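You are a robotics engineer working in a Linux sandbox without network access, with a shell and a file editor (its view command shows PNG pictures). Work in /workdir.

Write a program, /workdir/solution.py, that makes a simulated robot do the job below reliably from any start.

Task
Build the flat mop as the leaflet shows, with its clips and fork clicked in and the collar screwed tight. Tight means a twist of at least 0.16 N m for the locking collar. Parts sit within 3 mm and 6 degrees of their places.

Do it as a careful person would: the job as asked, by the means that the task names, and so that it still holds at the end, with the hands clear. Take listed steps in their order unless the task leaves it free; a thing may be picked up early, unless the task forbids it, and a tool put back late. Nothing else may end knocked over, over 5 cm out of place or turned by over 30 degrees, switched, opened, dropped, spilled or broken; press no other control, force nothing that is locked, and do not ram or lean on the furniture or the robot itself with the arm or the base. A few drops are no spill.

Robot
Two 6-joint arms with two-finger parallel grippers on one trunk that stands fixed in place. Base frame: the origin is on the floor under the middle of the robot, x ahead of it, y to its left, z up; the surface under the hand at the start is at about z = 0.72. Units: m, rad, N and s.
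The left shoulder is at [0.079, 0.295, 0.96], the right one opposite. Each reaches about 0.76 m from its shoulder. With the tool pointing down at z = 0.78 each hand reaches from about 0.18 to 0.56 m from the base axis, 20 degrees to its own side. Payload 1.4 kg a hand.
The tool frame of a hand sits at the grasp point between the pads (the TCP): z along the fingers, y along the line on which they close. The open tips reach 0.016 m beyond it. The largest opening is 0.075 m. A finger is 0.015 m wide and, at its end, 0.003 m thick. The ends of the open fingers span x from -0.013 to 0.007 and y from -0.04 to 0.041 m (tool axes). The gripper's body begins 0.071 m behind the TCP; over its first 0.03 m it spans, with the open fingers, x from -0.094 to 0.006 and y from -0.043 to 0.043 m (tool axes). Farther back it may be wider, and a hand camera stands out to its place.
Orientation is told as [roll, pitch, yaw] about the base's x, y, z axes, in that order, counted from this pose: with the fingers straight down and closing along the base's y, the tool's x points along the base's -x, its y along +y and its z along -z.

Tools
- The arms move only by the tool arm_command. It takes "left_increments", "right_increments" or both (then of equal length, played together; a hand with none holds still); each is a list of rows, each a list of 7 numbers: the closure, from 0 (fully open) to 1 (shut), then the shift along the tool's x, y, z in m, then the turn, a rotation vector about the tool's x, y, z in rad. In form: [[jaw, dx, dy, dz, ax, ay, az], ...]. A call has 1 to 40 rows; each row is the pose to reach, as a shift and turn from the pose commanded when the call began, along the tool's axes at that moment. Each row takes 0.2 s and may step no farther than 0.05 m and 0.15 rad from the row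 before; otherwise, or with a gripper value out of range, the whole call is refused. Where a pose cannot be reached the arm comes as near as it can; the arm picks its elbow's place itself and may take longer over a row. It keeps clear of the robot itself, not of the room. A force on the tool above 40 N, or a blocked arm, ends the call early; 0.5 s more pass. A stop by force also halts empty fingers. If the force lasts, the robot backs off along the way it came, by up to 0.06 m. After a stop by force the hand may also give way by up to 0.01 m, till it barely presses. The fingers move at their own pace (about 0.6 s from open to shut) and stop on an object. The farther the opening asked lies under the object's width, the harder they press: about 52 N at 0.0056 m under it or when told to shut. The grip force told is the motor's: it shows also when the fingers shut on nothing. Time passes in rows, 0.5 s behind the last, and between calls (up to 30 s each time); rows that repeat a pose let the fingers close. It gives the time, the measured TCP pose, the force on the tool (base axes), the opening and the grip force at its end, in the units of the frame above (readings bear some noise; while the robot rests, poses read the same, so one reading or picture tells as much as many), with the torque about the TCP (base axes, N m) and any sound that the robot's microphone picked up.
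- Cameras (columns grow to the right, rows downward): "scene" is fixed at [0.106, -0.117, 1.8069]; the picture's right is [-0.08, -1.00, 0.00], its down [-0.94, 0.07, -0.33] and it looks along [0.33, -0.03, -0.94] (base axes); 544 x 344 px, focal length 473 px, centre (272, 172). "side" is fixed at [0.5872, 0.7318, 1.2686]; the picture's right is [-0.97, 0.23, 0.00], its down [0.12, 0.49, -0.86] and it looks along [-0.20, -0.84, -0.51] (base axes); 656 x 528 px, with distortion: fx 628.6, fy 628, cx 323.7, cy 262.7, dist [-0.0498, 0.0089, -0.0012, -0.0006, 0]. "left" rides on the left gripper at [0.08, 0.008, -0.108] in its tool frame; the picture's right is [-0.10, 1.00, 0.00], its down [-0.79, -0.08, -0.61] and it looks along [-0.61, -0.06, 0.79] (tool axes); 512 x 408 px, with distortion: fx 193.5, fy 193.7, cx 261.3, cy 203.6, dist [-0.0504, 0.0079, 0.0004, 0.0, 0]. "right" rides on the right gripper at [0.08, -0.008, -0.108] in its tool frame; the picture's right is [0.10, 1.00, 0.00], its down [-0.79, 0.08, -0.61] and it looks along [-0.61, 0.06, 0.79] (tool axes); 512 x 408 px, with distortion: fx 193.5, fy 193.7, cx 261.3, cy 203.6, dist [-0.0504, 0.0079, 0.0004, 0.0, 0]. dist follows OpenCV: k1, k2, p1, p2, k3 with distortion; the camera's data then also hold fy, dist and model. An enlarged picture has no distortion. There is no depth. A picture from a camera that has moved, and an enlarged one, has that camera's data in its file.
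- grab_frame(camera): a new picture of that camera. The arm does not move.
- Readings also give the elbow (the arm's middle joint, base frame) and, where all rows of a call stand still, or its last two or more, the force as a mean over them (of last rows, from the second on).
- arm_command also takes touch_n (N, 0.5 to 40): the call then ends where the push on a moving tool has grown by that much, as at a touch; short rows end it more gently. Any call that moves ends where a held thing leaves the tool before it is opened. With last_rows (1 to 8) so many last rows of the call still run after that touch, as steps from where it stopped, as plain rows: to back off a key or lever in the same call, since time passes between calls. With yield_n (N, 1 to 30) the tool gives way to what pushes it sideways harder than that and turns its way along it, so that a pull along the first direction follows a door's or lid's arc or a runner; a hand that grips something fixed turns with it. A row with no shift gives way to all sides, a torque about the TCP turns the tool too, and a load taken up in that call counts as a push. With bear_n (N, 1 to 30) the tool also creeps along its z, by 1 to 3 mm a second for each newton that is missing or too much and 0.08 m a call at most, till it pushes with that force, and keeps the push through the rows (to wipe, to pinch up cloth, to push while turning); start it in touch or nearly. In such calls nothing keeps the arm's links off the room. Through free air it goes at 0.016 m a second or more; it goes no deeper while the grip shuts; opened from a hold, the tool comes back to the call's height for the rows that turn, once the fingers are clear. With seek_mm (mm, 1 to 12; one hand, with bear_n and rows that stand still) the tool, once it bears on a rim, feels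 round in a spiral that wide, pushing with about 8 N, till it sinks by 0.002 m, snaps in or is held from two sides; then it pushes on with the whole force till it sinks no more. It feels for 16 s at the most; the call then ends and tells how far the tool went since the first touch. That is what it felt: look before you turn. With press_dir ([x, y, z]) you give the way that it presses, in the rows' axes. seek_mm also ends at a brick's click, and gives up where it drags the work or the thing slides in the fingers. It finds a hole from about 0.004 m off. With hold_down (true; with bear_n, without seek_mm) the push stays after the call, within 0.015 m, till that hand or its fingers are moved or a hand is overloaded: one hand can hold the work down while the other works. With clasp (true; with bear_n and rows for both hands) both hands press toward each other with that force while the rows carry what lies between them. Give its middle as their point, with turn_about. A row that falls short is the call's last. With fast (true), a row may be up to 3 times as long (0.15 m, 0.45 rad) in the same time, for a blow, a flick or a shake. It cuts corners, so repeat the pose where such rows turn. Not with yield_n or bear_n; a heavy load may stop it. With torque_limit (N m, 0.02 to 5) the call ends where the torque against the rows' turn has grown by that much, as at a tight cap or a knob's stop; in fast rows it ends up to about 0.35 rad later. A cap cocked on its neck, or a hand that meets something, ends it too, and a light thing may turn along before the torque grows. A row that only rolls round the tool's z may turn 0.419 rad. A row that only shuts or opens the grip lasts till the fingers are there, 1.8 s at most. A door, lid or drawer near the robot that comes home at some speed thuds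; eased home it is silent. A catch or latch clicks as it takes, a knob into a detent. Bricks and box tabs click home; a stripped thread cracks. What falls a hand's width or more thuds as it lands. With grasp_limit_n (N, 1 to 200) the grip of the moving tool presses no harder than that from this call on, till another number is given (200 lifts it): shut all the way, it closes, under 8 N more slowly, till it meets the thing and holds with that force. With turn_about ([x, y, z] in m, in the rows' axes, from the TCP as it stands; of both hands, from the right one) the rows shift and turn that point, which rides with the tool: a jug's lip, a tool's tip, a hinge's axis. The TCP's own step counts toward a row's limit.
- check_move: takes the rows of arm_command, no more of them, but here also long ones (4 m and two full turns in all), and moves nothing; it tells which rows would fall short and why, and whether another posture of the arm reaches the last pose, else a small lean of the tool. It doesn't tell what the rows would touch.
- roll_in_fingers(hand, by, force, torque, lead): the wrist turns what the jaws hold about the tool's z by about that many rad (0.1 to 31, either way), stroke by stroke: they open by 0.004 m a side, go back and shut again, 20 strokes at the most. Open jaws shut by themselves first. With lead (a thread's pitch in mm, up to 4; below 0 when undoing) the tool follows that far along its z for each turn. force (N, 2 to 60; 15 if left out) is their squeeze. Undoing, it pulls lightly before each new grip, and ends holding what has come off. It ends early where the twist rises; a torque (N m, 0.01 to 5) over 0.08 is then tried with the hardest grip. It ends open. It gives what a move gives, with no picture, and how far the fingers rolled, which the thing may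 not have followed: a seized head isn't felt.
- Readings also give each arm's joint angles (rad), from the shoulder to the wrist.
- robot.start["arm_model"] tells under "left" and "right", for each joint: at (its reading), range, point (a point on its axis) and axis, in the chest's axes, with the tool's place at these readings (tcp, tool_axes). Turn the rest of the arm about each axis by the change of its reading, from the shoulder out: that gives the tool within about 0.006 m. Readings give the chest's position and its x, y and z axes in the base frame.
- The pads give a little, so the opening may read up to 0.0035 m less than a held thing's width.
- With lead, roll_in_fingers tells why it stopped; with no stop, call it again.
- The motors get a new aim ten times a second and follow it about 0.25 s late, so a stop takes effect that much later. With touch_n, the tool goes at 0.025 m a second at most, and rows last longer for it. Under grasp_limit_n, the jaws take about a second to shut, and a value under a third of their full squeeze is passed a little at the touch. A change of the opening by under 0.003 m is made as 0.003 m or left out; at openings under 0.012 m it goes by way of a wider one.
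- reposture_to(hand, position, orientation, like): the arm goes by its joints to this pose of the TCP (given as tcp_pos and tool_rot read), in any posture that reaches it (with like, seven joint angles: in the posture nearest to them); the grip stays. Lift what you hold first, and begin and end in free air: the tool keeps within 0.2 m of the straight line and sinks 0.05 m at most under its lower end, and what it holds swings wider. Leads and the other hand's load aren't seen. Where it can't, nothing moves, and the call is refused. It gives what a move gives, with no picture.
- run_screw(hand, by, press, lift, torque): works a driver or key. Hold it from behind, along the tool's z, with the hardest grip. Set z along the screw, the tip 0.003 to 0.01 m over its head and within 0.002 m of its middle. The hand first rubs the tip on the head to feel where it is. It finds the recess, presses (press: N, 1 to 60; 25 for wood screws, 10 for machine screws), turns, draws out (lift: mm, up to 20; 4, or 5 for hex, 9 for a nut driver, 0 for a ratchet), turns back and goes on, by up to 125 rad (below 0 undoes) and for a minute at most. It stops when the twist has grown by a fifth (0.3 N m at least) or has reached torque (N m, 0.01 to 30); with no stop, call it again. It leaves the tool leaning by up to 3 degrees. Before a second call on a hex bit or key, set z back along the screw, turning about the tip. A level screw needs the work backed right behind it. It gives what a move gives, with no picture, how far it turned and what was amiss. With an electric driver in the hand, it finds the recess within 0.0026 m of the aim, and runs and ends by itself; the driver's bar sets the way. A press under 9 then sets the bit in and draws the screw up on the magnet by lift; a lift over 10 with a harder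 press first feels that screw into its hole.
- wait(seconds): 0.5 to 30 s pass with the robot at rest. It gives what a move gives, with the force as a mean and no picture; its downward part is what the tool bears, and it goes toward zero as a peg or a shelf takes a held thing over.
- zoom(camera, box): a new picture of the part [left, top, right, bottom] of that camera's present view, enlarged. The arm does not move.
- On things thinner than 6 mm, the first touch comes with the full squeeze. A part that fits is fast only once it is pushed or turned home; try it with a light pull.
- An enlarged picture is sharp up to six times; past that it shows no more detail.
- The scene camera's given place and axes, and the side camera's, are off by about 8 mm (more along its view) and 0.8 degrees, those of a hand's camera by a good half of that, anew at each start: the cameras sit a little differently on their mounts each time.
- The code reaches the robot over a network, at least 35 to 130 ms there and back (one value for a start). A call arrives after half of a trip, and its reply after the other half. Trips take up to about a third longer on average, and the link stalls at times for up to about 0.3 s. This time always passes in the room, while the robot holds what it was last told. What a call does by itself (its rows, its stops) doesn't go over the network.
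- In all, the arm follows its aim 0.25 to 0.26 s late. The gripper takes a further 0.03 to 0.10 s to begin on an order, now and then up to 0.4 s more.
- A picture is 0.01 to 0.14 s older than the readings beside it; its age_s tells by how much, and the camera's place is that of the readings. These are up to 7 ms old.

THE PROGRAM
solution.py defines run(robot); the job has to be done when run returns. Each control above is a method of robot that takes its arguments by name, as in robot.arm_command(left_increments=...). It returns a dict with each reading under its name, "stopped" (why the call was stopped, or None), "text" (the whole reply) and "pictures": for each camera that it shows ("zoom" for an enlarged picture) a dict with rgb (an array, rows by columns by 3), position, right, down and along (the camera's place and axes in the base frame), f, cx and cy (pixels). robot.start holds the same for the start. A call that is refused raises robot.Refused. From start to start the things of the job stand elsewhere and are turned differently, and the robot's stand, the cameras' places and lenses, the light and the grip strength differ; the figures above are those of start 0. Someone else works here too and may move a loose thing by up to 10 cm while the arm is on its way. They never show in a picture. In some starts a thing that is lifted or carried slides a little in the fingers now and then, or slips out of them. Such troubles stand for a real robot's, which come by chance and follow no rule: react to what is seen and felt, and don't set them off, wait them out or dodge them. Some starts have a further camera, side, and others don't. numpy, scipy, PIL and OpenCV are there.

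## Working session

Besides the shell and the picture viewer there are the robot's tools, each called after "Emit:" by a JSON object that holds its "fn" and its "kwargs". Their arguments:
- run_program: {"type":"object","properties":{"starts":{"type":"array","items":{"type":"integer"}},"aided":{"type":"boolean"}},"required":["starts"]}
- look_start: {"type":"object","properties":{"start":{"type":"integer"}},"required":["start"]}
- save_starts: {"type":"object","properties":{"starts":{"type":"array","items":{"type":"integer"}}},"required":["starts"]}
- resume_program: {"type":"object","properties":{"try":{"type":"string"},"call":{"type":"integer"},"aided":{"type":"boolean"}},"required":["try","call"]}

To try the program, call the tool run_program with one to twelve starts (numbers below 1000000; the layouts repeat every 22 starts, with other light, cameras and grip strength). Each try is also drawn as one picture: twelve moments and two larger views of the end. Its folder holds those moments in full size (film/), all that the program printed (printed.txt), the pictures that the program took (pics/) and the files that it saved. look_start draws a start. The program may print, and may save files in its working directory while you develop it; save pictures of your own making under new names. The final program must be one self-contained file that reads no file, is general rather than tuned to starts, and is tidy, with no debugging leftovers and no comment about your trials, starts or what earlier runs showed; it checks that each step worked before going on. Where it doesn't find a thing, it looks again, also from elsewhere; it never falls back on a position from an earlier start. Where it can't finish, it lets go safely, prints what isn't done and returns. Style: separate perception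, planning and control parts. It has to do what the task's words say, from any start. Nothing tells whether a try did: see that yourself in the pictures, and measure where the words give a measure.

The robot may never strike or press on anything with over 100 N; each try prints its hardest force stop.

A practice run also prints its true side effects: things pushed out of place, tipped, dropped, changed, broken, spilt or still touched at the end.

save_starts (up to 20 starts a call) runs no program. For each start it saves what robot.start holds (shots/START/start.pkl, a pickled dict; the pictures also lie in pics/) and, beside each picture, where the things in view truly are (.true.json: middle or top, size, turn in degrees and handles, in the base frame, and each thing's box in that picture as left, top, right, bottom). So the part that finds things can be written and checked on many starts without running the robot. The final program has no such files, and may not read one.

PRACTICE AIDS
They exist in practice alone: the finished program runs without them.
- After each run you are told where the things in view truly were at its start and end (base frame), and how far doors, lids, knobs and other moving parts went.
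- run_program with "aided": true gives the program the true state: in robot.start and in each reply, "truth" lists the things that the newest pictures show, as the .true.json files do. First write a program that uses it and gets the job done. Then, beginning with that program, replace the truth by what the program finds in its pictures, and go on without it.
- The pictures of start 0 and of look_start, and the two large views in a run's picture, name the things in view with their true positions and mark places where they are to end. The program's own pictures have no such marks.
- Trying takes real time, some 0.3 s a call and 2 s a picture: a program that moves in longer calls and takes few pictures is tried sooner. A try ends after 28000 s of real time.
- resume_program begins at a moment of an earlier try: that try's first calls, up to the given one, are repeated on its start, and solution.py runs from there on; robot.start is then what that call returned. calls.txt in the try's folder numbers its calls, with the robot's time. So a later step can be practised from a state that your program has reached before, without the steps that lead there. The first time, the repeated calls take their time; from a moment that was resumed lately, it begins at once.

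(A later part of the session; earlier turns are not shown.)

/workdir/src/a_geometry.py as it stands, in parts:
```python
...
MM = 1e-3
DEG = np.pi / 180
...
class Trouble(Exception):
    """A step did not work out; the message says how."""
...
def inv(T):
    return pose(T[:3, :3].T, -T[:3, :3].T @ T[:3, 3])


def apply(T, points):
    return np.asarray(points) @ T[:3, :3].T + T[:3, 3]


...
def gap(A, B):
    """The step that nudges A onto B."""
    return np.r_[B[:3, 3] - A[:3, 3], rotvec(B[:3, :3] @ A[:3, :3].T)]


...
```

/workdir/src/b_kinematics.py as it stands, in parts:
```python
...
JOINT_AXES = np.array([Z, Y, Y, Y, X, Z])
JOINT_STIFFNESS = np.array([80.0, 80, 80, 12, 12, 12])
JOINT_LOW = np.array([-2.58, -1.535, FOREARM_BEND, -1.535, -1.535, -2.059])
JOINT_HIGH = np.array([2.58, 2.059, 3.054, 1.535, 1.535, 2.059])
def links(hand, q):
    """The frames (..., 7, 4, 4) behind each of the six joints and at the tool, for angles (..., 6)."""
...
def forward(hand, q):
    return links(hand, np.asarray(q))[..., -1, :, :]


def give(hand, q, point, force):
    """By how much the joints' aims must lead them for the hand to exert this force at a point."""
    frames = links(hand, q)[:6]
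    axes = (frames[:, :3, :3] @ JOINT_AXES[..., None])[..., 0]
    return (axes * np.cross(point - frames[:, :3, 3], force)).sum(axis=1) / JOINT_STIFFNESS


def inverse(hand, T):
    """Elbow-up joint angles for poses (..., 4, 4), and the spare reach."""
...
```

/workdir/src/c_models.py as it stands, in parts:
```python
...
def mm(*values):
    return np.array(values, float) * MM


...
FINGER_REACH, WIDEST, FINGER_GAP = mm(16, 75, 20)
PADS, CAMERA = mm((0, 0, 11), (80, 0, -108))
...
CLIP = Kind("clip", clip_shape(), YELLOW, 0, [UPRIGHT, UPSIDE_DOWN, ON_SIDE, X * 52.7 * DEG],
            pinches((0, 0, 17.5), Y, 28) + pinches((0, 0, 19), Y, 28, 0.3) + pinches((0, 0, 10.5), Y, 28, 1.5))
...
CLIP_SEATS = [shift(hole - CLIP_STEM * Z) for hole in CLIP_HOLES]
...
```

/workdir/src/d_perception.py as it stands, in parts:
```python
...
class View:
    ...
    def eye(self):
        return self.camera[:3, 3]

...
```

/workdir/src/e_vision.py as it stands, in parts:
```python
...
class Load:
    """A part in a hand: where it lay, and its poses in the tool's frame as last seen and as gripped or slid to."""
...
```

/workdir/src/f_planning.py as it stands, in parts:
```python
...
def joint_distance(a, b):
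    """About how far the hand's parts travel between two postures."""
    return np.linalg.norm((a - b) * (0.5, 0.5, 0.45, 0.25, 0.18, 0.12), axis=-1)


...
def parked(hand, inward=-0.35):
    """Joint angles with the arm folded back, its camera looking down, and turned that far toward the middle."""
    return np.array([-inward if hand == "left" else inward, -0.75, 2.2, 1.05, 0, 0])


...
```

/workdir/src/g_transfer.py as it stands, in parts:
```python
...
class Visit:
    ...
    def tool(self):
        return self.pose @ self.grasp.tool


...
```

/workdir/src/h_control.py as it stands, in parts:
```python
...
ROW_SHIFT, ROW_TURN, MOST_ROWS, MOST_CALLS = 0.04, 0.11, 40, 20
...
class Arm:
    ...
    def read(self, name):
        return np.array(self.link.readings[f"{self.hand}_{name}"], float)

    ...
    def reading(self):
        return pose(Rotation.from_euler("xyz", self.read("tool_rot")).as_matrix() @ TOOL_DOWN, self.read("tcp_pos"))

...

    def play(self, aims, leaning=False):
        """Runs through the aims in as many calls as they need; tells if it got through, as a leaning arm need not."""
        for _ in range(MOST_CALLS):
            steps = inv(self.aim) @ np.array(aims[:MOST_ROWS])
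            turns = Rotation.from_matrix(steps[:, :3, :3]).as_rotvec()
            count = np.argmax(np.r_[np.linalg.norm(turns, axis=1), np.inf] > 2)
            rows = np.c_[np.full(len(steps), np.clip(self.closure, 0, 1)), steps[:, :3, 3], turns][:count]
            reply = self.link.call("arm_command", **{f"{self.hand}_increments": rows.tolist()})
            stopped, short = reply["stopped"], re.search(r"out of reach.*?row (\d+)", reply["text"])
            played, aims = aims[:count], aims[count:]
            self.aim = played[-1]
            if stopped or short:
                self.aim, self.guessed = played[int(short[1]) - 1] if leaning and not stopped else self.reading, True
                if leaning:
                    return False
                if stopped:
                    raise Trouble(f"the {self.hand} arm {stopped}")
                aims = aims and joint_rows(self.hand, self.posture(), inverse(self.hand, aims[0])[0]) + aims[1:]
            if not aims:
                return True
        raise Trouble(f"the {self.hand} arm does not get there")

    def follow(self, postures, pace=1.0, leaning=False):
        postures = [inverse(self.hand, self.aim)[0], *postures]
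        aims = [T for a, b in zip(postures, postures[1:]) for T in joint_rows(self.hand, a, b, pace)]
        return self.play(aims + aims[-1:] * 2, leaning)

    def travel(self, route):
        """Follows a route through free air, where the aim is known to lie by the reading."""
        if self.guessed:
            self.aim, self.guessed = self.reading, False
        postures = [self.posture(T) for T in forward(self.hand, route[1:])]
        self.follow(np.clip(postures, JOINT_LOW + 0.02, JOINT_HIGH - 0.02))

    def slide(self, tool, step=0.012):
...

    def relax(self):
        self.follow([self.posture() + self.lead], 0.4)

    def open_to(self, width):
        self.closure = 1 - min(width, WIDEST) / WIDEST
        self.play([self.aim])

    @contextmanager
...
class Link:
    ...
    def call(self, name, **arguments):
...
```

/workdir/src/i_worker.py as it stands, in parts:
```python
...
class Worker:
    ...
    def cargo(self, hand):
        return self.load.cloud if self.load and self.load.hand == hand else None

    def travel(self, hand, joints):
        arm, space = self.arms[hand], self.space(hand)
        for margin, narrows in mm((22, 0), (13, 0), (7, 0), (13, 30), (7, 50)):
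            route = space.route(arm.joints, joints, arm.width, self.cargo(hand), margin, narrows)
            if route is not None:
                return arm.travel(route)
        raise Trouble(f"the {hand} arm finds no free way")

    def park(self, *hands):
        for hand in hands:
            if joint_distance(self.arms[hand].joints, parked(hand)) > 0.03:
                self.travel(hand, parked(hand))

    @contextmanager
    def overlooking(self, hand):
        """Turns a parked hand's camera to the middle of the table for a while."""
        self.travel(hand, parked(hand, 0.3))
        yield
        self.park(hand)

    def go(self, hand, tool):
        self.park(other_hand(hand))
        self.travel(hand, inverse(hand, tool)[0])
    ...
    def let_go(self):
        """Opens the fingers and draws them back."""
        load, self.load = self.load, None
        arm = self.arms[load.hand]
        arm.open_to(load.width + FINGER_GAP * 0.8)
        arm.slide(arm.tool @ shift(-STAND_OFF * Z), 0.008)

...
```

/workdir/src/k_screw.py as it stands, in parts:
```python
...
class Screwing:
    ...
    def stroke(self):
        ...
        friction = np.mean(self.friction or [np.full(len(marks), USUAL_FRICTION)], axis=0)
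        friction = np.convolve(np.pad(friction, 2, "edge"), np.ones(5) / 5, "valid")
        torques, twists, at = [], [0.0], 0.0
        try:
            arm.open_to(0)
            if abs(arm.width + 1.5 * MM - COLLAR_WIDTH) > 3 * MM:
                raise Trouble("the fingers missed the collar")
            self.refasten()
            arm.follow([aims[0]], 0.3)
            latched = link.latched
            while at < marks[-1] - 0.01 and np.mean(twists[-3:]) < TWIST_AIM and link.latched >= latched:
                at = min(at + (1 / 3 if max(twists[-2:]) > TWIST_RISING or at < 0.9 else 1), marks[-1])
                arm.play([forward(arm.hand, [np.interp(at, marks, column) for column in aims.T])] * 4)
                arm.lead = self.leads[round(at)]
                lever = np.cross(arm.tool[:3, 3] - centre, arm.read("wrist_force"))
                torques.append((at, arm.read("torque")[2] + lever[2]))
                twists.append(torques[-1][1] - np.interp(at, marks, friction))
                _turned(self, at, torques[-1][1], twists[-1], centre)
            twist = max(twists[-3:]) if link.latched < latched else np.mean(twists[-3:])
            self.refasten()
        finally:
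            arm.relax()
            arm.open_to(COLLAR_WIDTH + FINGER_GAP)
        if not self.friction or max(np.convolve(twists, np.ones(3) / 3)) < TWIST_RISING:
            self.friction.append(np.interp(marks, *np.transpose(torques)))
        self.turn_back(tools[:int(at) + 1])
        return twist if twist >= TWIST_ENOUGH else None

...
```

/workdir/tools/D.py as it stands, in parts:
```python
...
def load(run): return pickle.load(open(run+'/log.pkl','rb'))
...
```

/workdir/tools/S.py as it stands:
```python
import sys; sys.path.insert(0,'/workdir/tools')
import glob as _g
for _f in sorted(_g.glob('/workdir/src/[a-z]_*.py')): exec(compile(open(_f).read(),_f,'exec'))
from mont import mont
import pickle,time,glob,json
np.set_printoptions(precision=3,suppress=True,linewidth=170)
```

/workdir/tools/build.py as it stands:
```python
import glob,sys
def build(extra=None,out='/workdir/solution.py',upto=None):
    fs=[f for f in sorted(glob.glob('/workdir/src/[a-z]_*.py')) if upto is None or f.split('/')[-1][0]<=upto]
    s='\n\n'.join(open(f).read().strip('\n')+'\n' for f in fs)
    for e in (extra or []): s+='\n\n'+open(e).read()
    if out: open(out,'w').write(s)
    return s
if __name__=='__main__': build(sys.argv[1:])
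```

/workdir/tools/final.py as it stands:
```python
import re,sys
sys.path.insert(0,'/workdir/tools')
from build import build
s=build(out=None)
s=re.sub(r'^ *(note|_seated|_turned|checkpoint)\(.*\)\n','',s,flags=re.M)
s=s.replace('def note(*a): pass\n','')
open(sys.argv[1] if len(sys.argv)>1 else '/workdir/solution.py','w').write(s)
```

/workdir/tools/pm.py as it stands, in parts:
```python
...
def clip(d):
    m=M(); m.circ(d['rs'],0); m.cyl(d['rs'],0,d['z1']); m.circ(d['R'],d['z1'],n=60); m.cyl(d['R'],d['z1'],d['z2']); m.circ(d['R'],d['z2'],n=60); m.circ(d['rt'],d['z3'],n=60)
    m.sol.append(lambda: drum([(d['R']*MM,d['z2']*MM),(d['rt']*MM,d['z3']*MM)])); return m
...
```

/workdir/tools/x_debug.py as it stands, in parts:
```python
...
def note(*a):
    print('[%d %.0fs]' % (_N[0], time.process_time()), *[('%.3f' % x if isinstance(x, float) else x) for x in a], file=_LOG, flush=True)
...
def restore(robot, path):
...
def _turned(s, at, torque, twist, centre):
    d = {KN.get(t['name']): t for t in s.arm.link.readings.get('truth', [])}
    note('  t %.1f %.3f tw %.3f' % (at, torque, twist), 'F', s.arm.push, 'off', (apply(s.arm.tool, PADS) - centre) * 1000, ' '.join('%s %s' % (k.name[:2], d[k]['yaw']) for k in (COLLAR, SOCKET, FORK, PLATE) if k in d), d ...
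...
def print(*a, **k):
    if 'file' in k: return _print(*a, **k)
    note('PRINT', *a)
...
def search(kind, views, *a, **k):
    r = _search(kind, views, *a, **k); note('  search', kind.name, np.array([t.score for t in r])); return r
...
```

Emit:
{"fn": "run_program", "kwargs": {"starts": [173,10,32], "aided": true}}

```text
start 173: the program ran to its end; ended at 1398 s after 871 calls; force stops 0; side effects: none; picture: runs/098_start173/film.png
truly, at the start (base frame, m): mop plate middle [0.382, -0.069, 0.729], turned 158.0 degrees; handle socket middle [0.653, -0.023, 0.759], turned -83.0 degrees; pivot pin middle [0.594, -0.396, 0.728], turned 161.0 degrees; handle tube middle [0.545, -0.261, 0.834], turned -61.0 degrees; cloth clip middle [0.344, 0.193, 0.73], turned 14.0 degrees; cloth clip middle [0.688, 0.231, 0.73], turned -14.0 degrees; cloth clip middle [0.588, -0.158, 0.73], turned 56.0 degrees; cloth clip middle [0.46, 0.163, 0.73], turned 111.0 degrees; swivel fork middle [0.548, 0.07, 0.736], turned 178.0 degrees; locking collar middle [0.5, -0.381, 0.733], turned -7.0 degrees; brown card box right back ear middle [0.472, 0.528, 0.721], turned to 0.0 degrees (shut 90.0, open 0.0); brown card box right lid wing middle [0.482, 0.421, 0.721], turned to 0.0 degrees (shut 90.0, open 0.0); handle stand middle [0.545, -0.261, 0.745], turned -61.0 degrees; brown card box right side middle [0.472, 0.637, 0.721], turned to 0.0 degrees (shut 90.0, open 0.0); brown card box back wall middle [0.583, 0.528, 0.721], turned to -0.0 degrees (shut 90.0, open 0.0); brown card box lid middle [0.583, 0.424, 0.721], turned to 0.0 degrees (shut 90.0, open 0.0)
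truly, at the end (base frame, m): mop plate middle [0.382, -0.069, 0.729], turned 157.0 degrees; handle socket middle [0.382, -0.069, 0.783], turned -26.0 degrees; pivot pin middle [0.392, -0.073, 0.762], turned -23.0 degrees; handle tube middle [0.382, -0.068, 0.888], turned 177.0 degrees; cloth clip middle [0.478, -0.085, 0.739], turned 177.0 degrees; cloth clip middle [0.285, -0.053, 0.739], turned -71.0 degrees; cloth clip middle [0.46, -0.127, 0.739], turned -145.0 degrees; cloth clip middle [0.303, -0.011, 0.739], turned -48.0 degrees; swivel fork middle [0.382, -0.069, 0.751], turned -23.0 degrees; locking collar middle [0.382, -0.069, 0.817], turned 85.0 degrees; brown card box right lid wing middle [0.482, 0.421, 0.721], turned to 0.0 degrees (shut 90.0, open 0.0); brown card box right back ear middle [0.472, 0.528, 0.721], turned to 0.0 degrees (shut 90.0, open 0.0); handle stand middle [0.545, -0.261, 0.745], turned -61.0 degrees
truly, parts that move: brown card box right back ear turns from 90 (shut) to 0 (open) degrees: 0 at the start, 0 to 0 on the way, 0 at the end; brown card box right lid wing turns from 90 (shut) to 0 (open) degrees: 0 at the start, 0 to 0 on the way, 0 at the end; brown card box right side turns from 90 (shut) to 0 (open) degrees: 0 at the start, 0 to 0 on the way, 0 at the end; brown card box back wall turns from 90 (shut) to 0 (open) degrees: -0 at the start, -0 to -0 on the way, -0 at the end; brown card box lid turns from 90 (shut) to 0 (open) degrees: 0 at the start, 0 to 0 on the way, 0 at the end; brown card box lid flap turns from 90 (shut) to 0 (open) degrees: 0 at the start, 0 to 0 on the way, 0 at the end; brown card box left lid wing turns from 90 (shut) to 0 (open) degrees: 0 at the start, 0 to 0 on the way, 0 at the end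; brown card box left back ear turns from 90 (shut) to 0 (open) degrees: 0 at the start, 0 to 0 on the way, 0 at the end

start 10: the program ran to its end; ended at 1858 s after 1092 calls; force stops 0; side effects: none; picture: runs/098_start10/film.png
truly, at the start (base frame, m): mop plate middle [0.434, -0.162, 0.729], turned 30.0 degrees; handle socket middle [0.457, -0.32, 0.759], turned 105.0 degrees; pivot pin middle [0.716, -0.194, 0.728], turned 158.0 degrees; handle tube middle [0.549, -0.399, 0.834], turned -110.0 degrees; cloth clip middle [0.499, 0.085, 0.73], turned -88.0 degrees; cloth clip middle [0.441, 0.045, 0.73], turned -83.0 degrees; cloth clip middle [0.621, -0.092, 0.73], turned 168.0 degrees; cloth clip middle [0.72, 0.083, 0.73], turned 35.0 degrees; swivel fork middle [0.356, 0.121, 0.736], turned 83.0 degrees; locking collar middle [0.31, -0.406, 0.733], turned 99.0 degrees; handle stand middle [0.549, -0.399, 0.745], turned -110.0 degrees; brown card box lid flap middle [0.533, 0.275, 0.721], turned to 0.0 degrees (shut 90.0, open 0.0); brown card box right lid wing middle [0.432, 0.371, 0.721], turned to 0.0 degrees (shut 90.0, open 0.0)
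truly, at the end (base frame, m): mop plate middle [0.419, -0.173, 0.729], turned 29.0 degrees; handle socket middle [0.419, -0.173, 0.783], turned 25.0 degrees; pivot pin middle [0.428, -0.168, 0.762], turned 28.0 degrees; handle tube middle [0.419, -0.173, 0.888], turned 133.0 degrees; cloth clip middle [0.324, -0.199, 0.739], turned -128.0 degrees; cloth clip middle [0.49, -0.106, 0.739], turned 101.0 degrees; cloth clip middle [0.347, -0.239, 0.739], turned 76.0 degrees; cloth clip middle [0.513, -0.147, 0.739], turned 82.0 degrees; swivel fork middle [0.419, -0.173, 0.751], turned 27.0 degrees; locking collar middle [0.419, -0.173, 0.817], turned 150.0 degrees; brown card box right lid wing middle [0.432, 0.371, 0.721], turned to 0.0 degrees (shut 90.0, open 0.0); brown card box right back ear middle [0.422, 0.478, 0.721], turned to 0.0 degrees (shut 90.0, open 0.0); handle stand middle [0.551, -0.401, 0.745], turned -110.0 degrees; brown card box right side middle [0.422, 0.587, 0.721], turned to 0.0 degrees (shut 90.0, open 0.0); brown card box lid middle [0.533, 0.374, 0.721], turned to 0.0 degrees (shut 90.0, open 0.0); brown card box lid flap middle [0.533, 0.275, 0.721], turned to 0.0 degrees (shut 90.0, open 0.0)
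truly, parts that move: brown card box lid flap turns from 90 (shut) to 0 (open) degrees: 0 at the start, 0 to 0 on the way, 0 at the end; brown card box right lid wing turns from 90 (shut) to 0 (open) degrees: 0 at the start, 0 to 0 on the way, 0 at the end; brown card box right back ear turns from 90 (shut) to 0 (open) degrees: 0 at the start, 0 to 0 on the way, 0 at the end; brown card box right side turns from 90 (shut) to 0 (open) degrees: 0 at the start, 0 to 0 on the way, 0 at the end; brown card box lid turns from 90 (shut) to 0 (open) degrees: 0 at the start, 0 to 0 on the way, 0 at the end; brown card box left lid wing turns from 90 (shut) to 0 (open) degrees: 0 at the start, 0 to 0 on the way, 0 at the end; brown card box back wall turns from 90 (shut) to 0 (open) degrees: -0 at the start, -0 to -0 on the way, -0 at the end; brown card box left back ear turns from 90 (shut) to 0 (open) degrees: 0 at the start, 0 to 0 on the way, 0 at the end

start 32: the program ran to its end; ended at 1399 s after 878 calls; force stops 0; side effects: none; picture: runs/098_start32/film.png
truly, at the start (base frame, m): mop plate middle [0.434, -0.162, 0.729], turned 30.0 degrees; handle socket middle [0.457, -0.32, 0.759], turned 105.0 degrees; pivot pin middle [0.716, -0.194, 0.728], turned 158.0 degrees; handle tube middle [0.549, -0.399, 0.834], turned -110.0 degrees; cloth clip middle [0.499, 0.085, 0.73], turned -88.0 degrees; cloth clip middle [0.441, 0.045, 0.73], turned -83.0 degrees; cloth clip middle [0.621, -0.092, 0.73], turned 168.0 degrees; cloth clip middle [0.72, 0.083, 0.73], turned 35.0 degrees; swivel fork middle [0.356, 0.121, 0.736], turned 83.0 degrees; locking collar middle [0.31, -0.406, 0.733], turned 99.0 degrees; brown card box right back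 ear middle [0.422, 0.478, 0.721], turned to 0.0 degrees (shut 90.0, open 0.0); brown card box right side middle [0.422, 0.587, 0.721], turned to 0.0 degrees (shut 90.0, open 0.0); brown card box right lid wing middle [0.432, 0.371, 0.721], turned to 0.0 degrees (shut 90.0, open 0.0); brown card box back wall middle [0.533, 0.478, 0.721], turned to -0.0 degrees (shut 90.0, open 0.0); brown card box middle [0.533, 0.586, 0.721], turned 180.0 degrees; brown card box lid middle [0.533, 0.374, 0.721], turned to 0.0 degrees (shut 90.0, open 0.0)
truly, at the end (base frame, m): mop plate middle [0.418, -0.173, 0.729], turned 28.0 degrees; handle socket middle [0.418, -0.173, 0.783], turned 23.0 degrees; pivot pin middle [0.428, -0.169, 0.762], turned 26.0 degrees; handle tube middle [0.418, -0.173, 0.888], turned 128.0 degrees; cloth clip middle [0.345, -0.238, 0.739], turned 95.0 degrees; cloth clip middle [0.323, -0.197, 0.739], turned 16.0 degrees; cloth clip middle [0.492, -0.109, 0.739], turned 178.0 degrees; cloth clip middle [0.513, -0.15, 0.739], turned -149.0 degrees; swivel fork middle [0.418, -0.173, 0.751], turned 26.0 degrees; locking collar middle [0.418, -0.173, 0.817], turned 10.0 degrees; brown card box right lid wing middle [0.432, 0.371, 0.721], turned to 0.0 degrees (shut 90.0, open 0.0); brown card box right back ear middle [0.422, 0.478, 0.721], turned to 0.0 degrees (shut 90.0, open 0.0); handle stand middle [0.551, -0.401, 0.745], turned -110.0 degrees; brown card box right side middle [0.422, 0.587, 0.721], turned to 0.0 degrees (shut 90.0, open 0.0); brown card box lid middle [0.533, 0.374, 0.721], turned to 0.0 degrees (shut 90.0, open 0.0); brown card box lid flap middle [0.533, 0.275, 0.721], turned to 0.0 degrees (shut 90.0, open 0.0)
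truly, parts that move: brown card box right back ear turns from 90 (shut) to 0 (open) degrees: 0 at the start, 0 to 0 on the way, 0 at the end; brown card box right side turns from 90 (shut) to 0 (open) degrees: 0 at the start, 0 to 0 on the way, 0 at the end; brown card box right lid wing turns from 90 (shut) to 0 (open) degrees: 0 at the start, 0 to 0 on the way, 0 at the end; brown card box back wall turns from 90 (shut) to 0 (open) degrees: -0 at the start, -0 to -0 on the way, -0 at the end; brown card box lid turns from 90 (shut) to 0 (open) degrees: 0 at the start, 0 to 0 on the way, 0 at the end; brown card box lid flap turns from 90 (shut) to 0 (open) degrees: 0 at the start, 0 to 0 on the way, 0 at the end; brown card box left lid wing turns from 90 (shut) to 0 (open) degrees: 0 at the start, 0 to 0 on the way, 0 at the end; brown card box left back ear turns from 90 (shut) to 0 (open) degrees: 0 at the start, 0 to 0 on the way, 0 at the end
```

```bash
cd /workdir; cat > /tmp/aim.py <<'E'
from D import *
for r in ('098_start173','098_start10','098_start32'):
    rows=pickle.load(open('/workdir/runs/%s/rows.pkl'%r,'rb'))
    A=[];B=[];E=[]
    for n,h,g,aim,rd,F,T,mF,k,w in rows:
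        q=inverse(h,rd)[0]; fr=links(h,q)[:6]; axes=(fr[:,:3,:3]@JOINT_AXES[...,None])[...,0]
        tau=(axes*(np.cross(rd[:3,3]-fr[:,:3,3],F)+T)).sum(1)
        d=inverse(h,aim)[0]-q; A.append(-tau); B.append(d)
        est=forward(h,q-tau/JOINT_STIFFNESS)
        e=gap(aim,est); e0=gap(aim,rd)
        E.append((n,np.linalg.norm(e[:3])*1000,np.linalg.norm(e[3:])/DEG,np.linalg.norm(e0[:3])*1000,np.linalg.norm(e0[3:])/DEG,np.linalg.norm(F),g))
    A,B,E=np.array(A),np.array(B),np.array(E)
    print(r,len(E),'K',(A*B).sum(0)/(B*B).sum(0), 'guessed',E[:,6].sum())
    for name,m in (('free',E[:,5]<5),('5-12',(E[:,5]>=5)&(E[:,5]<12)),('>12',E[:,5]>=12)):
        print('  ',name,m.sum(),'est mm',np.percentile(E[m,1],[50,90,100]).round(1),'deg',np.percentile(E[m,2],[50,90,100]).round(1),'| reading mm',np.percentile(E[m,3],[50,90,100]).round(1),'deg',np.percentile(E[m,4],[50,90,100]).round(1))
E
tools/py /tmp/aim.py; grep -h -E "PRINT (Trouble|While|Done|Not)|out of reach" runs/098_*/log.txt | cut -c1-250
```

```text
098_start173 663 K [46.423 64.387 65.599  8.235 10.937  7.528] guessed 0.0
   free 578 est mm [ 7.3 16.9 33.5] deg [1.7 3.7 6.5] | reading mm [ 4.  38.2 42.8] deg [0.6 7.2 7.9]
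   5-12 77 est mm [ 8.3 20.  61.7] deg [ 2.1  4.3 14.8] | reading mm [32.1 40.7 47.2] deg [5.8 7.4 7.7]
   >12 8 est mm [ 9.2 13.5 18.3] deg [1.9 2.8 4. ] | reading mm [61.8 81.6 95.7] deg [ 8.1 13.8 16.2]
098_start10 803 K [12.977 69.053 62.535  8.255  8.582  5.803] guessed 1.0
   free 731 est mm [ 6.9 14.7 27.9] deg [1.7 3.5 5.8] | reading mm [ 4.1 25.4 35.3] deg [0.6 6.3 7.5]
   5-12 63 est mm [11.1 31.  53.3] deg [ 2.6  7.3 11.1] | reading mm [17.6 31.3 56.3] deg [3.8 6.3 8. ]
   >12 9 est mm [ 7.5 13.  23.2] deg [1.7 3.2 4.9] | reading mm [65.6 83.5 86.5] deg [ 9.9 12.4 12.9]
098_start32 659 K [ 8.105 52.762 72.793  9.767  9.133  5.325] guessed 1.0
   free 608 est mm [ 7.5 15.3 28.3] deg [1.7 3.4 6. ] | reading mm [ 4.5 30.5 36.8] deg [0.6 6.6 7.4]
   5-12 40 est mm [ 8.8 29.9 61. ] deg [ 2.2  6.7 14. ] | reading mm [19.4 34.3 47. ] deg [4.  6.5 7.8]
   >12 11 est mm [ 6.7 11.6 16.9] deg [1.8 2.7 2.8] | reading mm [ 63.9  95.5 115.7] deg [10.3 15.6 19. ]
[74 15s] PRINT Trouble: the clip is not where it was.
[294 46s] PRINT Trouble: the clip does not go in.
[1039 118s]   cmd right 10 {} F [-1.   0.1 -0.1] T [ 0.02 -0.01 -0.01] w 58.7 | right hand out of reach, approached as far as the arm can: row 6 (row 6: joint 6 at its end (1 is at the shoulder); short by 0.008 m and 0.0 rad)
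[1091 124s] PRINT Done.
[127 17s] PRINT Trouble: the fingers missed the clip.
[870 87s] PRINT Done.
[824 70s]   cmd right 10 {} F [ 0.9 -0.6 -0.7] T [ 0.02  0.01 -0.03] w 59.4 | right hand out of reach, approached as far as the arm can: row 6 (row 6: joint 6 at its end (1 is at the shoulder); short by 0.008 m and 0.0 rad)
[877 78s] PRINT Done.
```

```bash
cd /workdir; for f in runs/0[3-9]*/log.txt; do grep -H "out of reach" $f | sed -E 's/runs\/([0-9]+_start[0-9]+)\/log.txt:\[([0-9]+) [0-9]+s\] +cmd (\w+) ([0-9]+) .* F (\[[^]]*\]).* w ([0-9.]+) .*can: (row [0-9]+) \(row [0-9]+: (.*)/\1 \2 \3 n=\4 \5 w=\6 \7 \8/' | cut -c1-170; done | tail -60; ls runs/0[3-9]*/log.txt | wc -l
```

```text
031_start9 886 right n=10 [-0.7  0.9  0. ] w=59.3 row 5 joint 4 at its end (1 is at the shoulder); short by 0.008 m and 0.0 rad)
033_start24 301 right n=18 [-0.8  0.6 -0.1] w=44.5 row 11 the arm would meet the robot's body; short by 0.011 m and 0.14 rad)
042_start26 1109 right n=10 [-0.6  0.1 -0.1] w=58.8 row 5 joint 6 at its end (1 is at the shoulder); short by 0.008 m and 0.017 rad)
046_start15 924 right n=13 [ 1.6 -1.4 -2.7] w=54.9 row 2 the arm would meet the robot's body; short by 0.007 m and 0.105 rad)
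049_start31 964 right n=10 [0.4 1.2 1. ] w=58.6 row 8 joint 4 at its end (1 is at the shoulder); short by 0.004 m and 0.0 rad)
049_start31 969 right n=15 [ 0.5 -1.7  1.2] w=58.6 row 11 the arm would meet the robot's body; short by 0.007 m and 0.105 rad)
054_start36 278 left n=6 [-2.1  3.5 14.2] w=42.7 row 2 the arm would meet the robot's body; short by 0.006 m and 0.017 rad)
054_start36 279 left n=14 [-0.7  2.5 14.9] w=42.7 row 1 the arm would meet the robot's body; short by 0.006 m and 0.017 rad)
054_start36 282 left n=10 [ 1.8 -1.5  6.5] w=58.8 row 2 the arm would meet the robot's body; short by 0.005 m and 0.0 rad)
054_start44 543 right n=14 [0.6 0.2 1.1] w=32.2 row 10 the arm would meet the robot's body; short by 0.004 m and 0.07 rad)
054_start44 577 right n=14 [-0.2 -2.7 -2. ] w=32.2 row 10 the arm would meet the robot's body; short by 0.004 m and 0.087 rad)
054_start44 579 right n=19 [-0.8  0.6  0.2] w=32.2 row 2 the arm would meet the robot's body; short by 0.008 m and 0.157 rad)
054_start44 609 right n=14 [ 2.2 -0.7  0.9] w=32.2 row 10 the arm would meet the robot's body; short by 0.003 m and 0.07 rad)
054_start44 611 right n=18 [ 0.9 -0.5  0.3] w=32.2 row 1 the arm would meet the robot's body; short by 0.005 m and 0.052 rad)
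054_start44 613 right n=13 [0.7 0.3 0.8] w=32.2 row 1 the arm would meet the robot's body; short by 0.002 m and 0.052 rad)
054_start44 647 right n=17 [ 1.1 -1.8  2.6] w=32.2 row 12 the arm would meet the robot's body; short by 0.003 m and 0.052 rad)
057_start36 277 left n=5 [-1.6  0.1 14.3] w=42.7 row 2 the arm would meet the robot's body; short by 0.013 m and 0.035 rad)
061_start53 876 right n=10 [-0.8  1.7 -0.1] w=59.3 row 7 joint 4 at its end (1 is at the shoulder); short by 0.006 m and 0.0 rad)
061_start54 878 right n=18 [0.7 1.9 1. ] w=32.0 row 13 the arm would meet the robot's body; short by 0.013 m and 0.07 rad)
061_start61 916 right n=10 [-1.5  1.5  1. ] w=59.3 row 8 joint 6 at its end (1 is at the shoulder); short by 0.008 m and 0.017 rad)
062_start68 123 left n=4 [ 0.5  1.7 15.9] w=26.2 row 2 the arm would meet the robot's body; short by 0.007 m and 0.017 rad) / heard: snap
062_start70 924 right n=10 [-1.6 -0.2 -0.4] w=58.6 row 7 joint 6 at its end (1 is at the shoulder); short by 0.008 m and 0.017 rad)
062_start75 787 right n=10 [-1.8  2.5 -0.6] w=59.4 row 8 joint 4 at its end (1 is at the shoulder); short by 0.007 m and 0.0 rad)
063_start76 908 right n=10 [-1.6  1.  -0.3] w=58.8 row 7 joint 6 at its end (1 is at the shoulder); short by 0.005 m and 0.0 rad)
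068_start65 246 left n=5 [ 0.2  1.3 12.4] w=26.3 row 3 the arm would meet the robot's body; short by 0.005 m and 0.0 rad)
079_start21 863 left n=8 [ 0.3  0.5 12.8] w=36.7 row 4 the arm would meet the robot's body; short by 0.007 m and 0.017 rad)
081_start127 818 right n=10 [-2.3  0.1  0.6] w=58.8 row 8 joint 6 at its end (1 is at the shoulder); short by 0.005 m and 0.0 rad)
085_start153 167 left n=5 [-1.3  3.9  8.6] w=26.3 row 3 the arm would meet the robot's body; short by 0.006 m and 0.017 rad)
089_start173 160 left n=5 [ 1.1  0.2 16.2] w=26.2 row 2 the arm would meet the robot's body; short by 0.005 m and 0.017 rad) / heard: snap
089_start173 825 right n=10 [-2.4  0.1  0.7] w=58.6 row 7 joint 6 at its end (1 is at the shoulder); short by 0.007 m and 0.017 rad)
runs/095_start173/log.txt:[0 1s] None ['time: 151.2', 'left_tcp_pos: [0.2797, -0.0566, 0.7563]', 'left_tool_rot: [-0.004, -0.012, -2.728]', 'left_wrist_force: [-0.7, 1.5,
runs/096_start173/log.txt:[0 1s] None ['time: 152.9', 'left_tcp_pos: [0.2769, -0.0515, 0.7551]', 'left_tool_rot: [-0.023, -0.014, -2.722]', 'left_wrist_force: [-0.5, 0.7,
098_start10 1039 right n=10 [-1.   0.1 -0.1] w=58.7 row 6 joint 6 at its end (1 is at the shoulder); short by 0.008 m and 0.0 rad)
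098_start32 824 right n=10 [ 0.9 -0.6 -0.7] w=59.4 row 6 joint 6 at its end (1 is at the shoulder); short by 0.008 m and 0.0 rad)
145
```

```bash
cd /workdir; python - <<'E'
import re
p='src/h_control.py'; s=open(p).read()
a=s.index('    def play(self, aims, leaning=False):'); b=s.index('    def follow(self')
s=s[:a]+'''    def play(self, aims, leaning=False):
        """Runs through the aims in as many calls as they need; tells if it got through.

        Where a row falls short, a free arm's aim lies by its reading, but a leaning arm's far beyond it.
        """
        while aims:
            steps = inv(self.aim) @ np.array(aims[:MOST_ROWS])
            turns = Rotation.from_matrix(steps[:, :3, :3]).as_rotvec()
            count = np.argmax(np.r_[np.linalg.norm(turns, axis=1), np.inf] > 2)
            rows = np.c_[np.full(len(steps), np.clip(self.closure, 0, 1)), steps[:, :3, 3], turns][:count]
            reply = self.link.call("arm_command", **{f"{self.hand}_increments": rows.tolist()})
            stopped, short = reply["stopped"], re.search(r"out of reach.*?row (\\d+)", reply["text"])
            if stopped or short:
                self.aim, self.guessed = aims[int(short[1]) - 1] if leaning and not stopped else self.reading, True
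                if stopped and not leaning:
                    raise Trouble(f"the {self.hand} arm {stopped}")
                return False
            self.aim, aims = aims[count - 1], aims[count:]
        return True

'''+s[b:]
s=s.replace('''        """Follows a route through free air, where the aim is known to lie by the reading."""''','''        """Follows a route through free air, where the aim is known to lie by the reading; tells if it got there."""''')
s=s.replace('''        self.follow(np.clip(postures, JOINT_LOW + 0.02, JOINT_HIGH - 0.02))
''','''        through = self.follow(np.clip(postures, JOINT_LOW + 0.02, JOINT_HIGH - 0.02))
        return through or np.linalg.norm(gap(self.tool, forward(self.hand, route[-1]))[:3]) < 0.03
''')
s=s.replace('''    def relax(self):
        self.follow([self.posture() + self.lead], 0.4)
''','''    def relax(self):
        """Takes the push off, going on past rows that fall short near the trunk."""
        posture = self.posture() + self.lead
        for _ in range(MOST_CALLS):
            if self.follow([posture], 0.4, leaning=True):
                return
''')
open(p,'w').write(s)
p='src/i_worker.py'; s=open(p).read()
a=s.index('    def travel(self, hand, joints):'); b=s.index('    @contextmanager\n    def overlooking')
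s=s[:a]+'''    def route(self, hand, joints):
        arm, space = self.arms[hand], self.space(hand)
        for margin, narrows in mm((22, 0), (13, 0), (7, 0), (13, 30), (7, 50)):
            route = space.route(arm.joints, joints, arm.width, self.cargo(hand), margin, narrows)
            if route is not None:
                return route
        raise Trouble(f"the {hand} arm finds no free way")

    def travel(self, hand, joints):
        """Takes an arm to a posture, by a new route from wherever it falls short."""
        if not any(self.arms[hand].travel(self.route(hand, joints)) for _ in range(4)):
            raise Trouble(f"the {hand} arm does not get there")

    def park(self, *hands):
        """Folds arms back. Nothing holds them there, so one that rests far from its aim has lost track of it."""
        for arm in map(self.arms.get, hands):
            if joint_distance(arm.joints, parked(arm.hand)) > 0.03:
                self.travel(arm.hand, parked(arm.hand))
            arm.guessed |= np.linalg.norm(gap(arm.aim, arm.reading)[:3]) > 0.018

'''+s[b:]
open(p,'w').write(s)
p='src/k_screw.py'; s=open(p).read()
s=s.replace("arm.follow([aims[0]], 0.3)","arm.follow([aims[0]], 0.3, leaning=True)")
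open(p,'w').write(s)
E
cat > /tmp/pk.py <<'E'
from D import *
for r in ('098_start173','098_start10','098_start32'):
    rows=pickle.load(open('/workdir/runs/%s/rows.pkl'%r,'rb'))
    g=[np.linalg.norm(gap(aim,rd)[:3])*1000 for n,h,gs,aim,rd,F,T,mF,k,w in rows if joint_distance(inverse(h,rd)[0],parked(h))<0.05]
    print(np.round(g,1))
E
tools/py /tmp/pk.py; sed -n 58,68p src/k_screw.py
```

```text
[1.4 1.3 0.9 1.2 2.7 2.4 0.9 2.  2.  0.7 0.8 0.9 1.9 0.7 2.1 0.7 1.  0.9 2.6 1.9 1.  0.6 1.5]
[0.8 0.7 0.4 1.8 2.5 3.  2.3 1.7 1.6 1.8 3.9 1.3 1.2 2.3 1.5 1.6 1.4 1.7 0.9 3.  1.2 0.9 0.6 2.4 1.  1.7 1.4 2.  1.7 3. ]
[0.8 2.  1.8 1.6 1.5 2.7 1.6 2.6 2.6 3.5 1.7 2.  1.  1.6 1.3 2.5 1.2 4.2]
            arm.open_to(0)
            if abs(arm.width + 1.5 * MM - COLLAR_WIDTH) > 3 * MM:
                raise Trouble("the fingers missed the collar")
            self.refasten()
            arm.follow([aims[0]], 0.3, leaning=True)
            latched = link.latched
            while at < marks[-1] - 0.01 and np.mean(twists[-3:]) < TWIST_AIM and link.latched >= latched:
                at = min(at + (1 / 3 if max(twists[-2:]) > TWIST_RISING or at < 0.9 else 1), marks[-1])
                arm.play([forward(arm.hand, [np.interp(at, marks, column) for column in aims.T])] * 4)
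                arm.lead = self.leads[round(at)]
                lever = np.cross(arm.tool[:3, 3] - centre, arm.read("wrist_force"))
```

```bash
cd /workdir; python - <<'E'
p='src/k_screw.py'; s=open(p).read()
s=s.replace('''                arm.play([forward(arm.hand, [np.interp(at, marks, column) for column in aims.T])] * 4)
''','''                aim = forward(arm.hand, [np.interp(at, marks, column) for column in aims.T])
                through = arm.play([aim] * 4, leaning=True)
''')
s=s.replace('''                _turned(self, at, torques[-1][1], twists[-1], centre)
''','''                _turned(self, at, torques[-1][1], twists[-1], centre)
                if not through:
                    break
''')
open(p,'w').write(s)
p='src/i_worker.py'; s=open(p).read()
s=s.replace("[:3]) > 0.018\n","[:3]) > 12 * MM\n")
open(p,'w').write(s)
E
cat > tools/x_full.py <<'F'
@guarded
def run(robot):
    w = restore(robot, '/workdir/runs/089_start173/ck_165.pkl')
    wd = w.world
    wd.built = [(CLIP, s) for s in CLIP_SEATS if (wd.plate @ s)[0, 3] < 0.4]
    w.last = None
    for a in w.arms.values():
        a.aim = a.reading
        a.closure = 1 - a.width / WIDEST
    a = w.arms['left']; a.closure = 1.0
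    q = a.posture(); a.lead = np.zeros(6)
    a.aim = forward('left', q + give('left', q, apply(a.reading, PADS), -FORCE * Z))
    note('guess', gap(a.reading, a.aim) * 1000)
    tell = lambda tag: note(tag, 'F', a.push, 'tool', a.tool[:3, 3] * 1000, 'aim-reading', gap(a.reading, a.aim) * 1000, a.guessed)
    tell('start')
    a.relax(); tell('relaxed')
    w.load = Load('left', CLIP, 0.028, np.eye(4), np.eye(4), np.eye(4))
    w.let_go(); tell('let go')
    w.park('left'); tell('parked')
    w.travel('left', parked('left', 0.3)); tell('moved')
    w.park('left'); tell('parked')
    robot.grab_frame(camera='scene')
FORCE = 14
F
python tools/build.py tools/x_debug.py tools/x_full.py
```

```text
(no output)
```

Emit:
{"fn": "resume_program", "kwargs": {"try": "088_start173", "call": 106}}

```text
start 173: the program ran to its end; ended at 169 s after 9 calls; force stops 0; side effects: none; picture: runs/099_start173/film.png
truly, at the start (base frame, m): mop plate middle [0.382, -0.069, 0.729], turned 158.0 degrees; handle socket middle [0.653, -0.023, 0.759], turned -83.0 degrees; pivot pin middle [0.594, -0.396, 0.728], turned 161.0 degrees; handle tube middle [0.545, -0.261, 0.834], turned -61.0 degrees; cloth clip middle [0.344, 0.193, 0.73], turned 14.0 degrees; cloth clip middle [0.688, 0.231, 0.73], turned -14.0 degrees; cloth clip middle [0.588, -0.158, 0.73], turned 56.0 degrees; cloth clip middle [0.46, 0.163, 0.73], turned 111.0 degrees; swivel fork middle [0.548, 0.07, 0.736], turned 178.0 degrees; locking collar middle [0.5, -0.381, 0.733], turned -7.0 degrees; brown card box right back ear middle [0.472, 0.528, 0.721], turned to 0.0 degrees (shut 90.0, open 0.0); brown card box right lid wing middle [0.482, 0.421, 0.721], turned to 0.0 degrees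 (shut 90.0, open 0.0); handle stand middle [0.545, -0.261, 0.745], turned -61.0 degrees; brown card box right side middle [0.472, 0.637, 0.721], turned to 0.0 degrees (shut 90.0, open 0.0); brown card box back wall middle [0.583, 0.528, 0.721], turned to -0.0 degrees (shut 90.0, open 0.0); brown card box lid middle [0.583, 0.424, 0.721], turned to 0.0 degrees (shut 90.0, open 0.0)
truly, at the end (base frame, m): mop plate middle [0.381, -0.068, 0.729], turned 157.0 degrees; handle socket middle [0.653, -0.023, 0.759], turned -83.0 degrees; pivot pin middle [0.594, -0.396, 0.728], turned 161.0 degrees; handle tube middle [0.545, -0.261, 0.834], turned -61.0 degrees; cloth clip middle [0.285, -0.052, 0.739], turned -142.0 degrees; cloth clip middle [0.688, 0.231, 0.73], turned -14.0 degrees; cloth clip middle [0.588, -0.158, 0.73], turned 56.0 degrees; cloth clip middle [0.303, -0.01, 0.739], turned 101.0 degrees; swivel fork middle [0.548, 0.07, 0.736], turned 178.0 degrees; locking collar middle [0.5, -0.381, 0.733], turned -7.0 degrees; brown card box right lid wing middle [0.482, 0.421, 0.721], turned to 0.0 degrees (shut 90.0, open 0.0); brown card box right back ear middle [0.472, 0.528, 0.721], turned to 0.0 degrees (shut 90.0, open 0.0); handle stand middle [0.545, -0.261, 0.745], turned -61.0 degrees
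truly, parts that move: brown card box right back ear turns from 90 (shut) to 0 (open) degrees: 0 at the start, 0 to 0 on the way, 0 at the end; brown card box right lid wing turns from 90 (shut) to 0 (open) degrees: 0 at the start, 0 to 0 on the way, 0 at the end; brown card box right side turns from 90 (shut) to 0 (open) degrees: 0 at the start, 0 to 0 on the way, 0 at the end; brown card box back wall turns from 90 (shut) to 0 (open) degrees: -0 at the start, -0 to -0 on the way, -0 at the end; brown card box lid turns from 90 (shut) to 0 (open) degrees: 0 at the start, 0 to 0 on the way, 0 at the end; brown card box lid flap turns from 90 (shut) to 0 (open) degrees: 0 at the start, 0 to 0 on the way, 0 at the end
```

```bash
cd /workdir; cut -c1-300 runs/099_start173/log.txt
```

```text
[165 1s] guess [-20.56  23.58 -35.09  74.82  90.56   2.63]
[165 1s] start F [ -0.2   0.6 -19.3] tool [280.76 -52.53 754.24] aim-reading [-20.56  23.58 -35.09  74.82  90.56   2.63] False
[166 1s]   cmd left 6 {} F [-0.5  2.9 17.1] T [-0.23 -0.04 -0.03] w 26.3 | left hand out of reach, approached as far as the arm can: row 1 (row 1: the arm would meet the robot's body; short by 0.005 m and 0.017 rad)
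[167 1s] relaxed F [ 0.1  0.3 -7.8] tool [282.23 -52.86 755.86] aim-reading [-1.5   0.3  -1.6   3.47  6.99 -3.06] True
[168 1s]   cmd left 1 {} F [ 0.4 -0.9  6.7] T [-0.13  0.03 -0.03] w 44.3 | 
[169 1s] let go F [-0.6  0.7  1. ] tool [275.99 -43.39 795.62] aim-reading [  4.81  -9.68  18.79 -40.16 -25.41  -4.27] True
[171 1s] parked F [-1.   0.6 -1.2] tool [ 236.99  363.17 1024.29] aim-reading [-3.58  0.13 -0.88  7.02 -7.68  9.81] False
[172 1s] moved F [ 0.9 -0.9  0.8] tool [ 237.74  245.67 1023.27] aim-reading [ -1.4   -0.21   0.12   8.25 -14.58  -4.23] False
[173 1s] parked F [-0.8  1.1 -0.4] tool [ 234.6   363.17 1022.89] aim-reading [ -1.18   0.13   0.52   5.83 -11.33   3.05] False
[173 1s] END
```

```bash
cd /workdir; python tools/final.py; python tools/lint.py solution.py; awk 'length>120' solution.py | wc -l; diff final_088.py solution.py; cp solution.py final_100.py; rm -rf src_bak_100; cp -r src src_bak_100
```

```text
unused top run
2927 lines; over 120: 0 over 125: 0 max 120
0
1911,1912c1911,1915
<         """Runs through the aims in as many calls as they need; tells if it got through, as a leaning arm need not."""
<         for _ in range(MOST_CALLS):
---
>         """Runs through the aims in as many calls as they need; tells if it got through.
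> 
>         Where a row falls short, a free arm's aim lies by its reading, but a leaning arm's far beyond it.
>         """
>         while aims:
1919,1920d1921
<             played, aims = aims[:count], aims[count:]
<             self.aim = played[-1]
1922,1925c1923,1924
<                 self.aim, self.guessed = played[int(short[1]) - 1] if leaning and not stopped else self.reading, True
<                 if leaning:
<                     return False
<                 if stopped:
---
>                 self.aim, self.guessed = aims[int(short[1]) - 1] if leaning and not stopped else self.reading, True
>                 if stopped and not leaning:
1927,1930c1926,1928
<                 aims = aims and joint_rows(self.hand, self.posture(), inverse(self.hand, aims[0])[0]) + aims[1:]
<             if not aims:
<                 return True
<         raise Trouble(f"the {self.hand} arm does not get there")
---
>                 return False
>             self.aim, aims = aims[count - 1], aims[count:]
>         return True
1938c1936
<         """Follows a route through free air, where the aim is known to lie by the reading."""
---
>         """Follows a route through free air, where the aim is known to lie by the reading; tells if it got there."""
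1942c1940,1941
<         self.follow(np.clip(postures, JOINT_LOW + 0.02, JOINT_HIGH - 0.02))
---
>         through = self.follow(np.clip(postures, JOINT_LOW + 0.02, JOINT_HIGH - 0.02))
>         return through or np.linalg.norm(gap(self.tool, forward(self.hand, route[-1]))[:3]) < 0.03
1959c1958,1962
<         self.follow([self.posture() + self.lead], 0.4)
---
>         """Takes the push off, going on past rows that fall short near the trunk."""
>         posture = self.posture() + self.lead
>         for _ in range(MOST_CALLS):
>             if self.follow([posture], 0.4, leaning=True):
>                 return
2046c2049
<     def travel(self, hand, joints):
---
>     def route(self, hand, joints):
2051c2054
<                 return arm.travel(route)
---
>                 return route
2053a2057,2061
>     def travel(self, hand, joints):
>         """Takes an arm to a posture, by a new route from wherever it falls short."""
>         if not any(self.arms[hand].travel(self.route(hand, joints)) for _ in range(4)):
>             raise Trouble(f"the {hand} arm does not get there")
> 
2055,2057c2063,2067
<         for hand in hands:
<             if joint_distance(self.arms[hand].joints, parked(hand)) > 0.03:
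<                 self.travel(hand, parked(hand))
---
>         """Folds arms back. Nothing holds them there, so one that rests far from its aim has lost track of it."""
>         for arm in map(self.arms.get, hands):
>             if joint_distance(arm.joints, parked(arm.hand)) > 0.03:
>                 self.travel(arm.hand, parked(arm.hand))
>             arm.guessed |= np.linalg.norm(gap(arm.aim, arm.reading)[:3]) > 12 * MM
2738c2748
<             arm.follow([aims[0]], 0.3)
---
>             arm.follow([aims[0]], 0.3, leaning=True)
2742c2752,2753
<                 arm.play([forward(arm.hand, [np.interp(at, marks, column) for column in aims.T])] * 4)
---
>                 aim = forward(arm.hand, [np.interp(at, marks, column) for column in aims.T])
>                 through = arm.play([aim] * 4, leaning=True)
2746a2758,2759
>                 if not through:
>                     break
```

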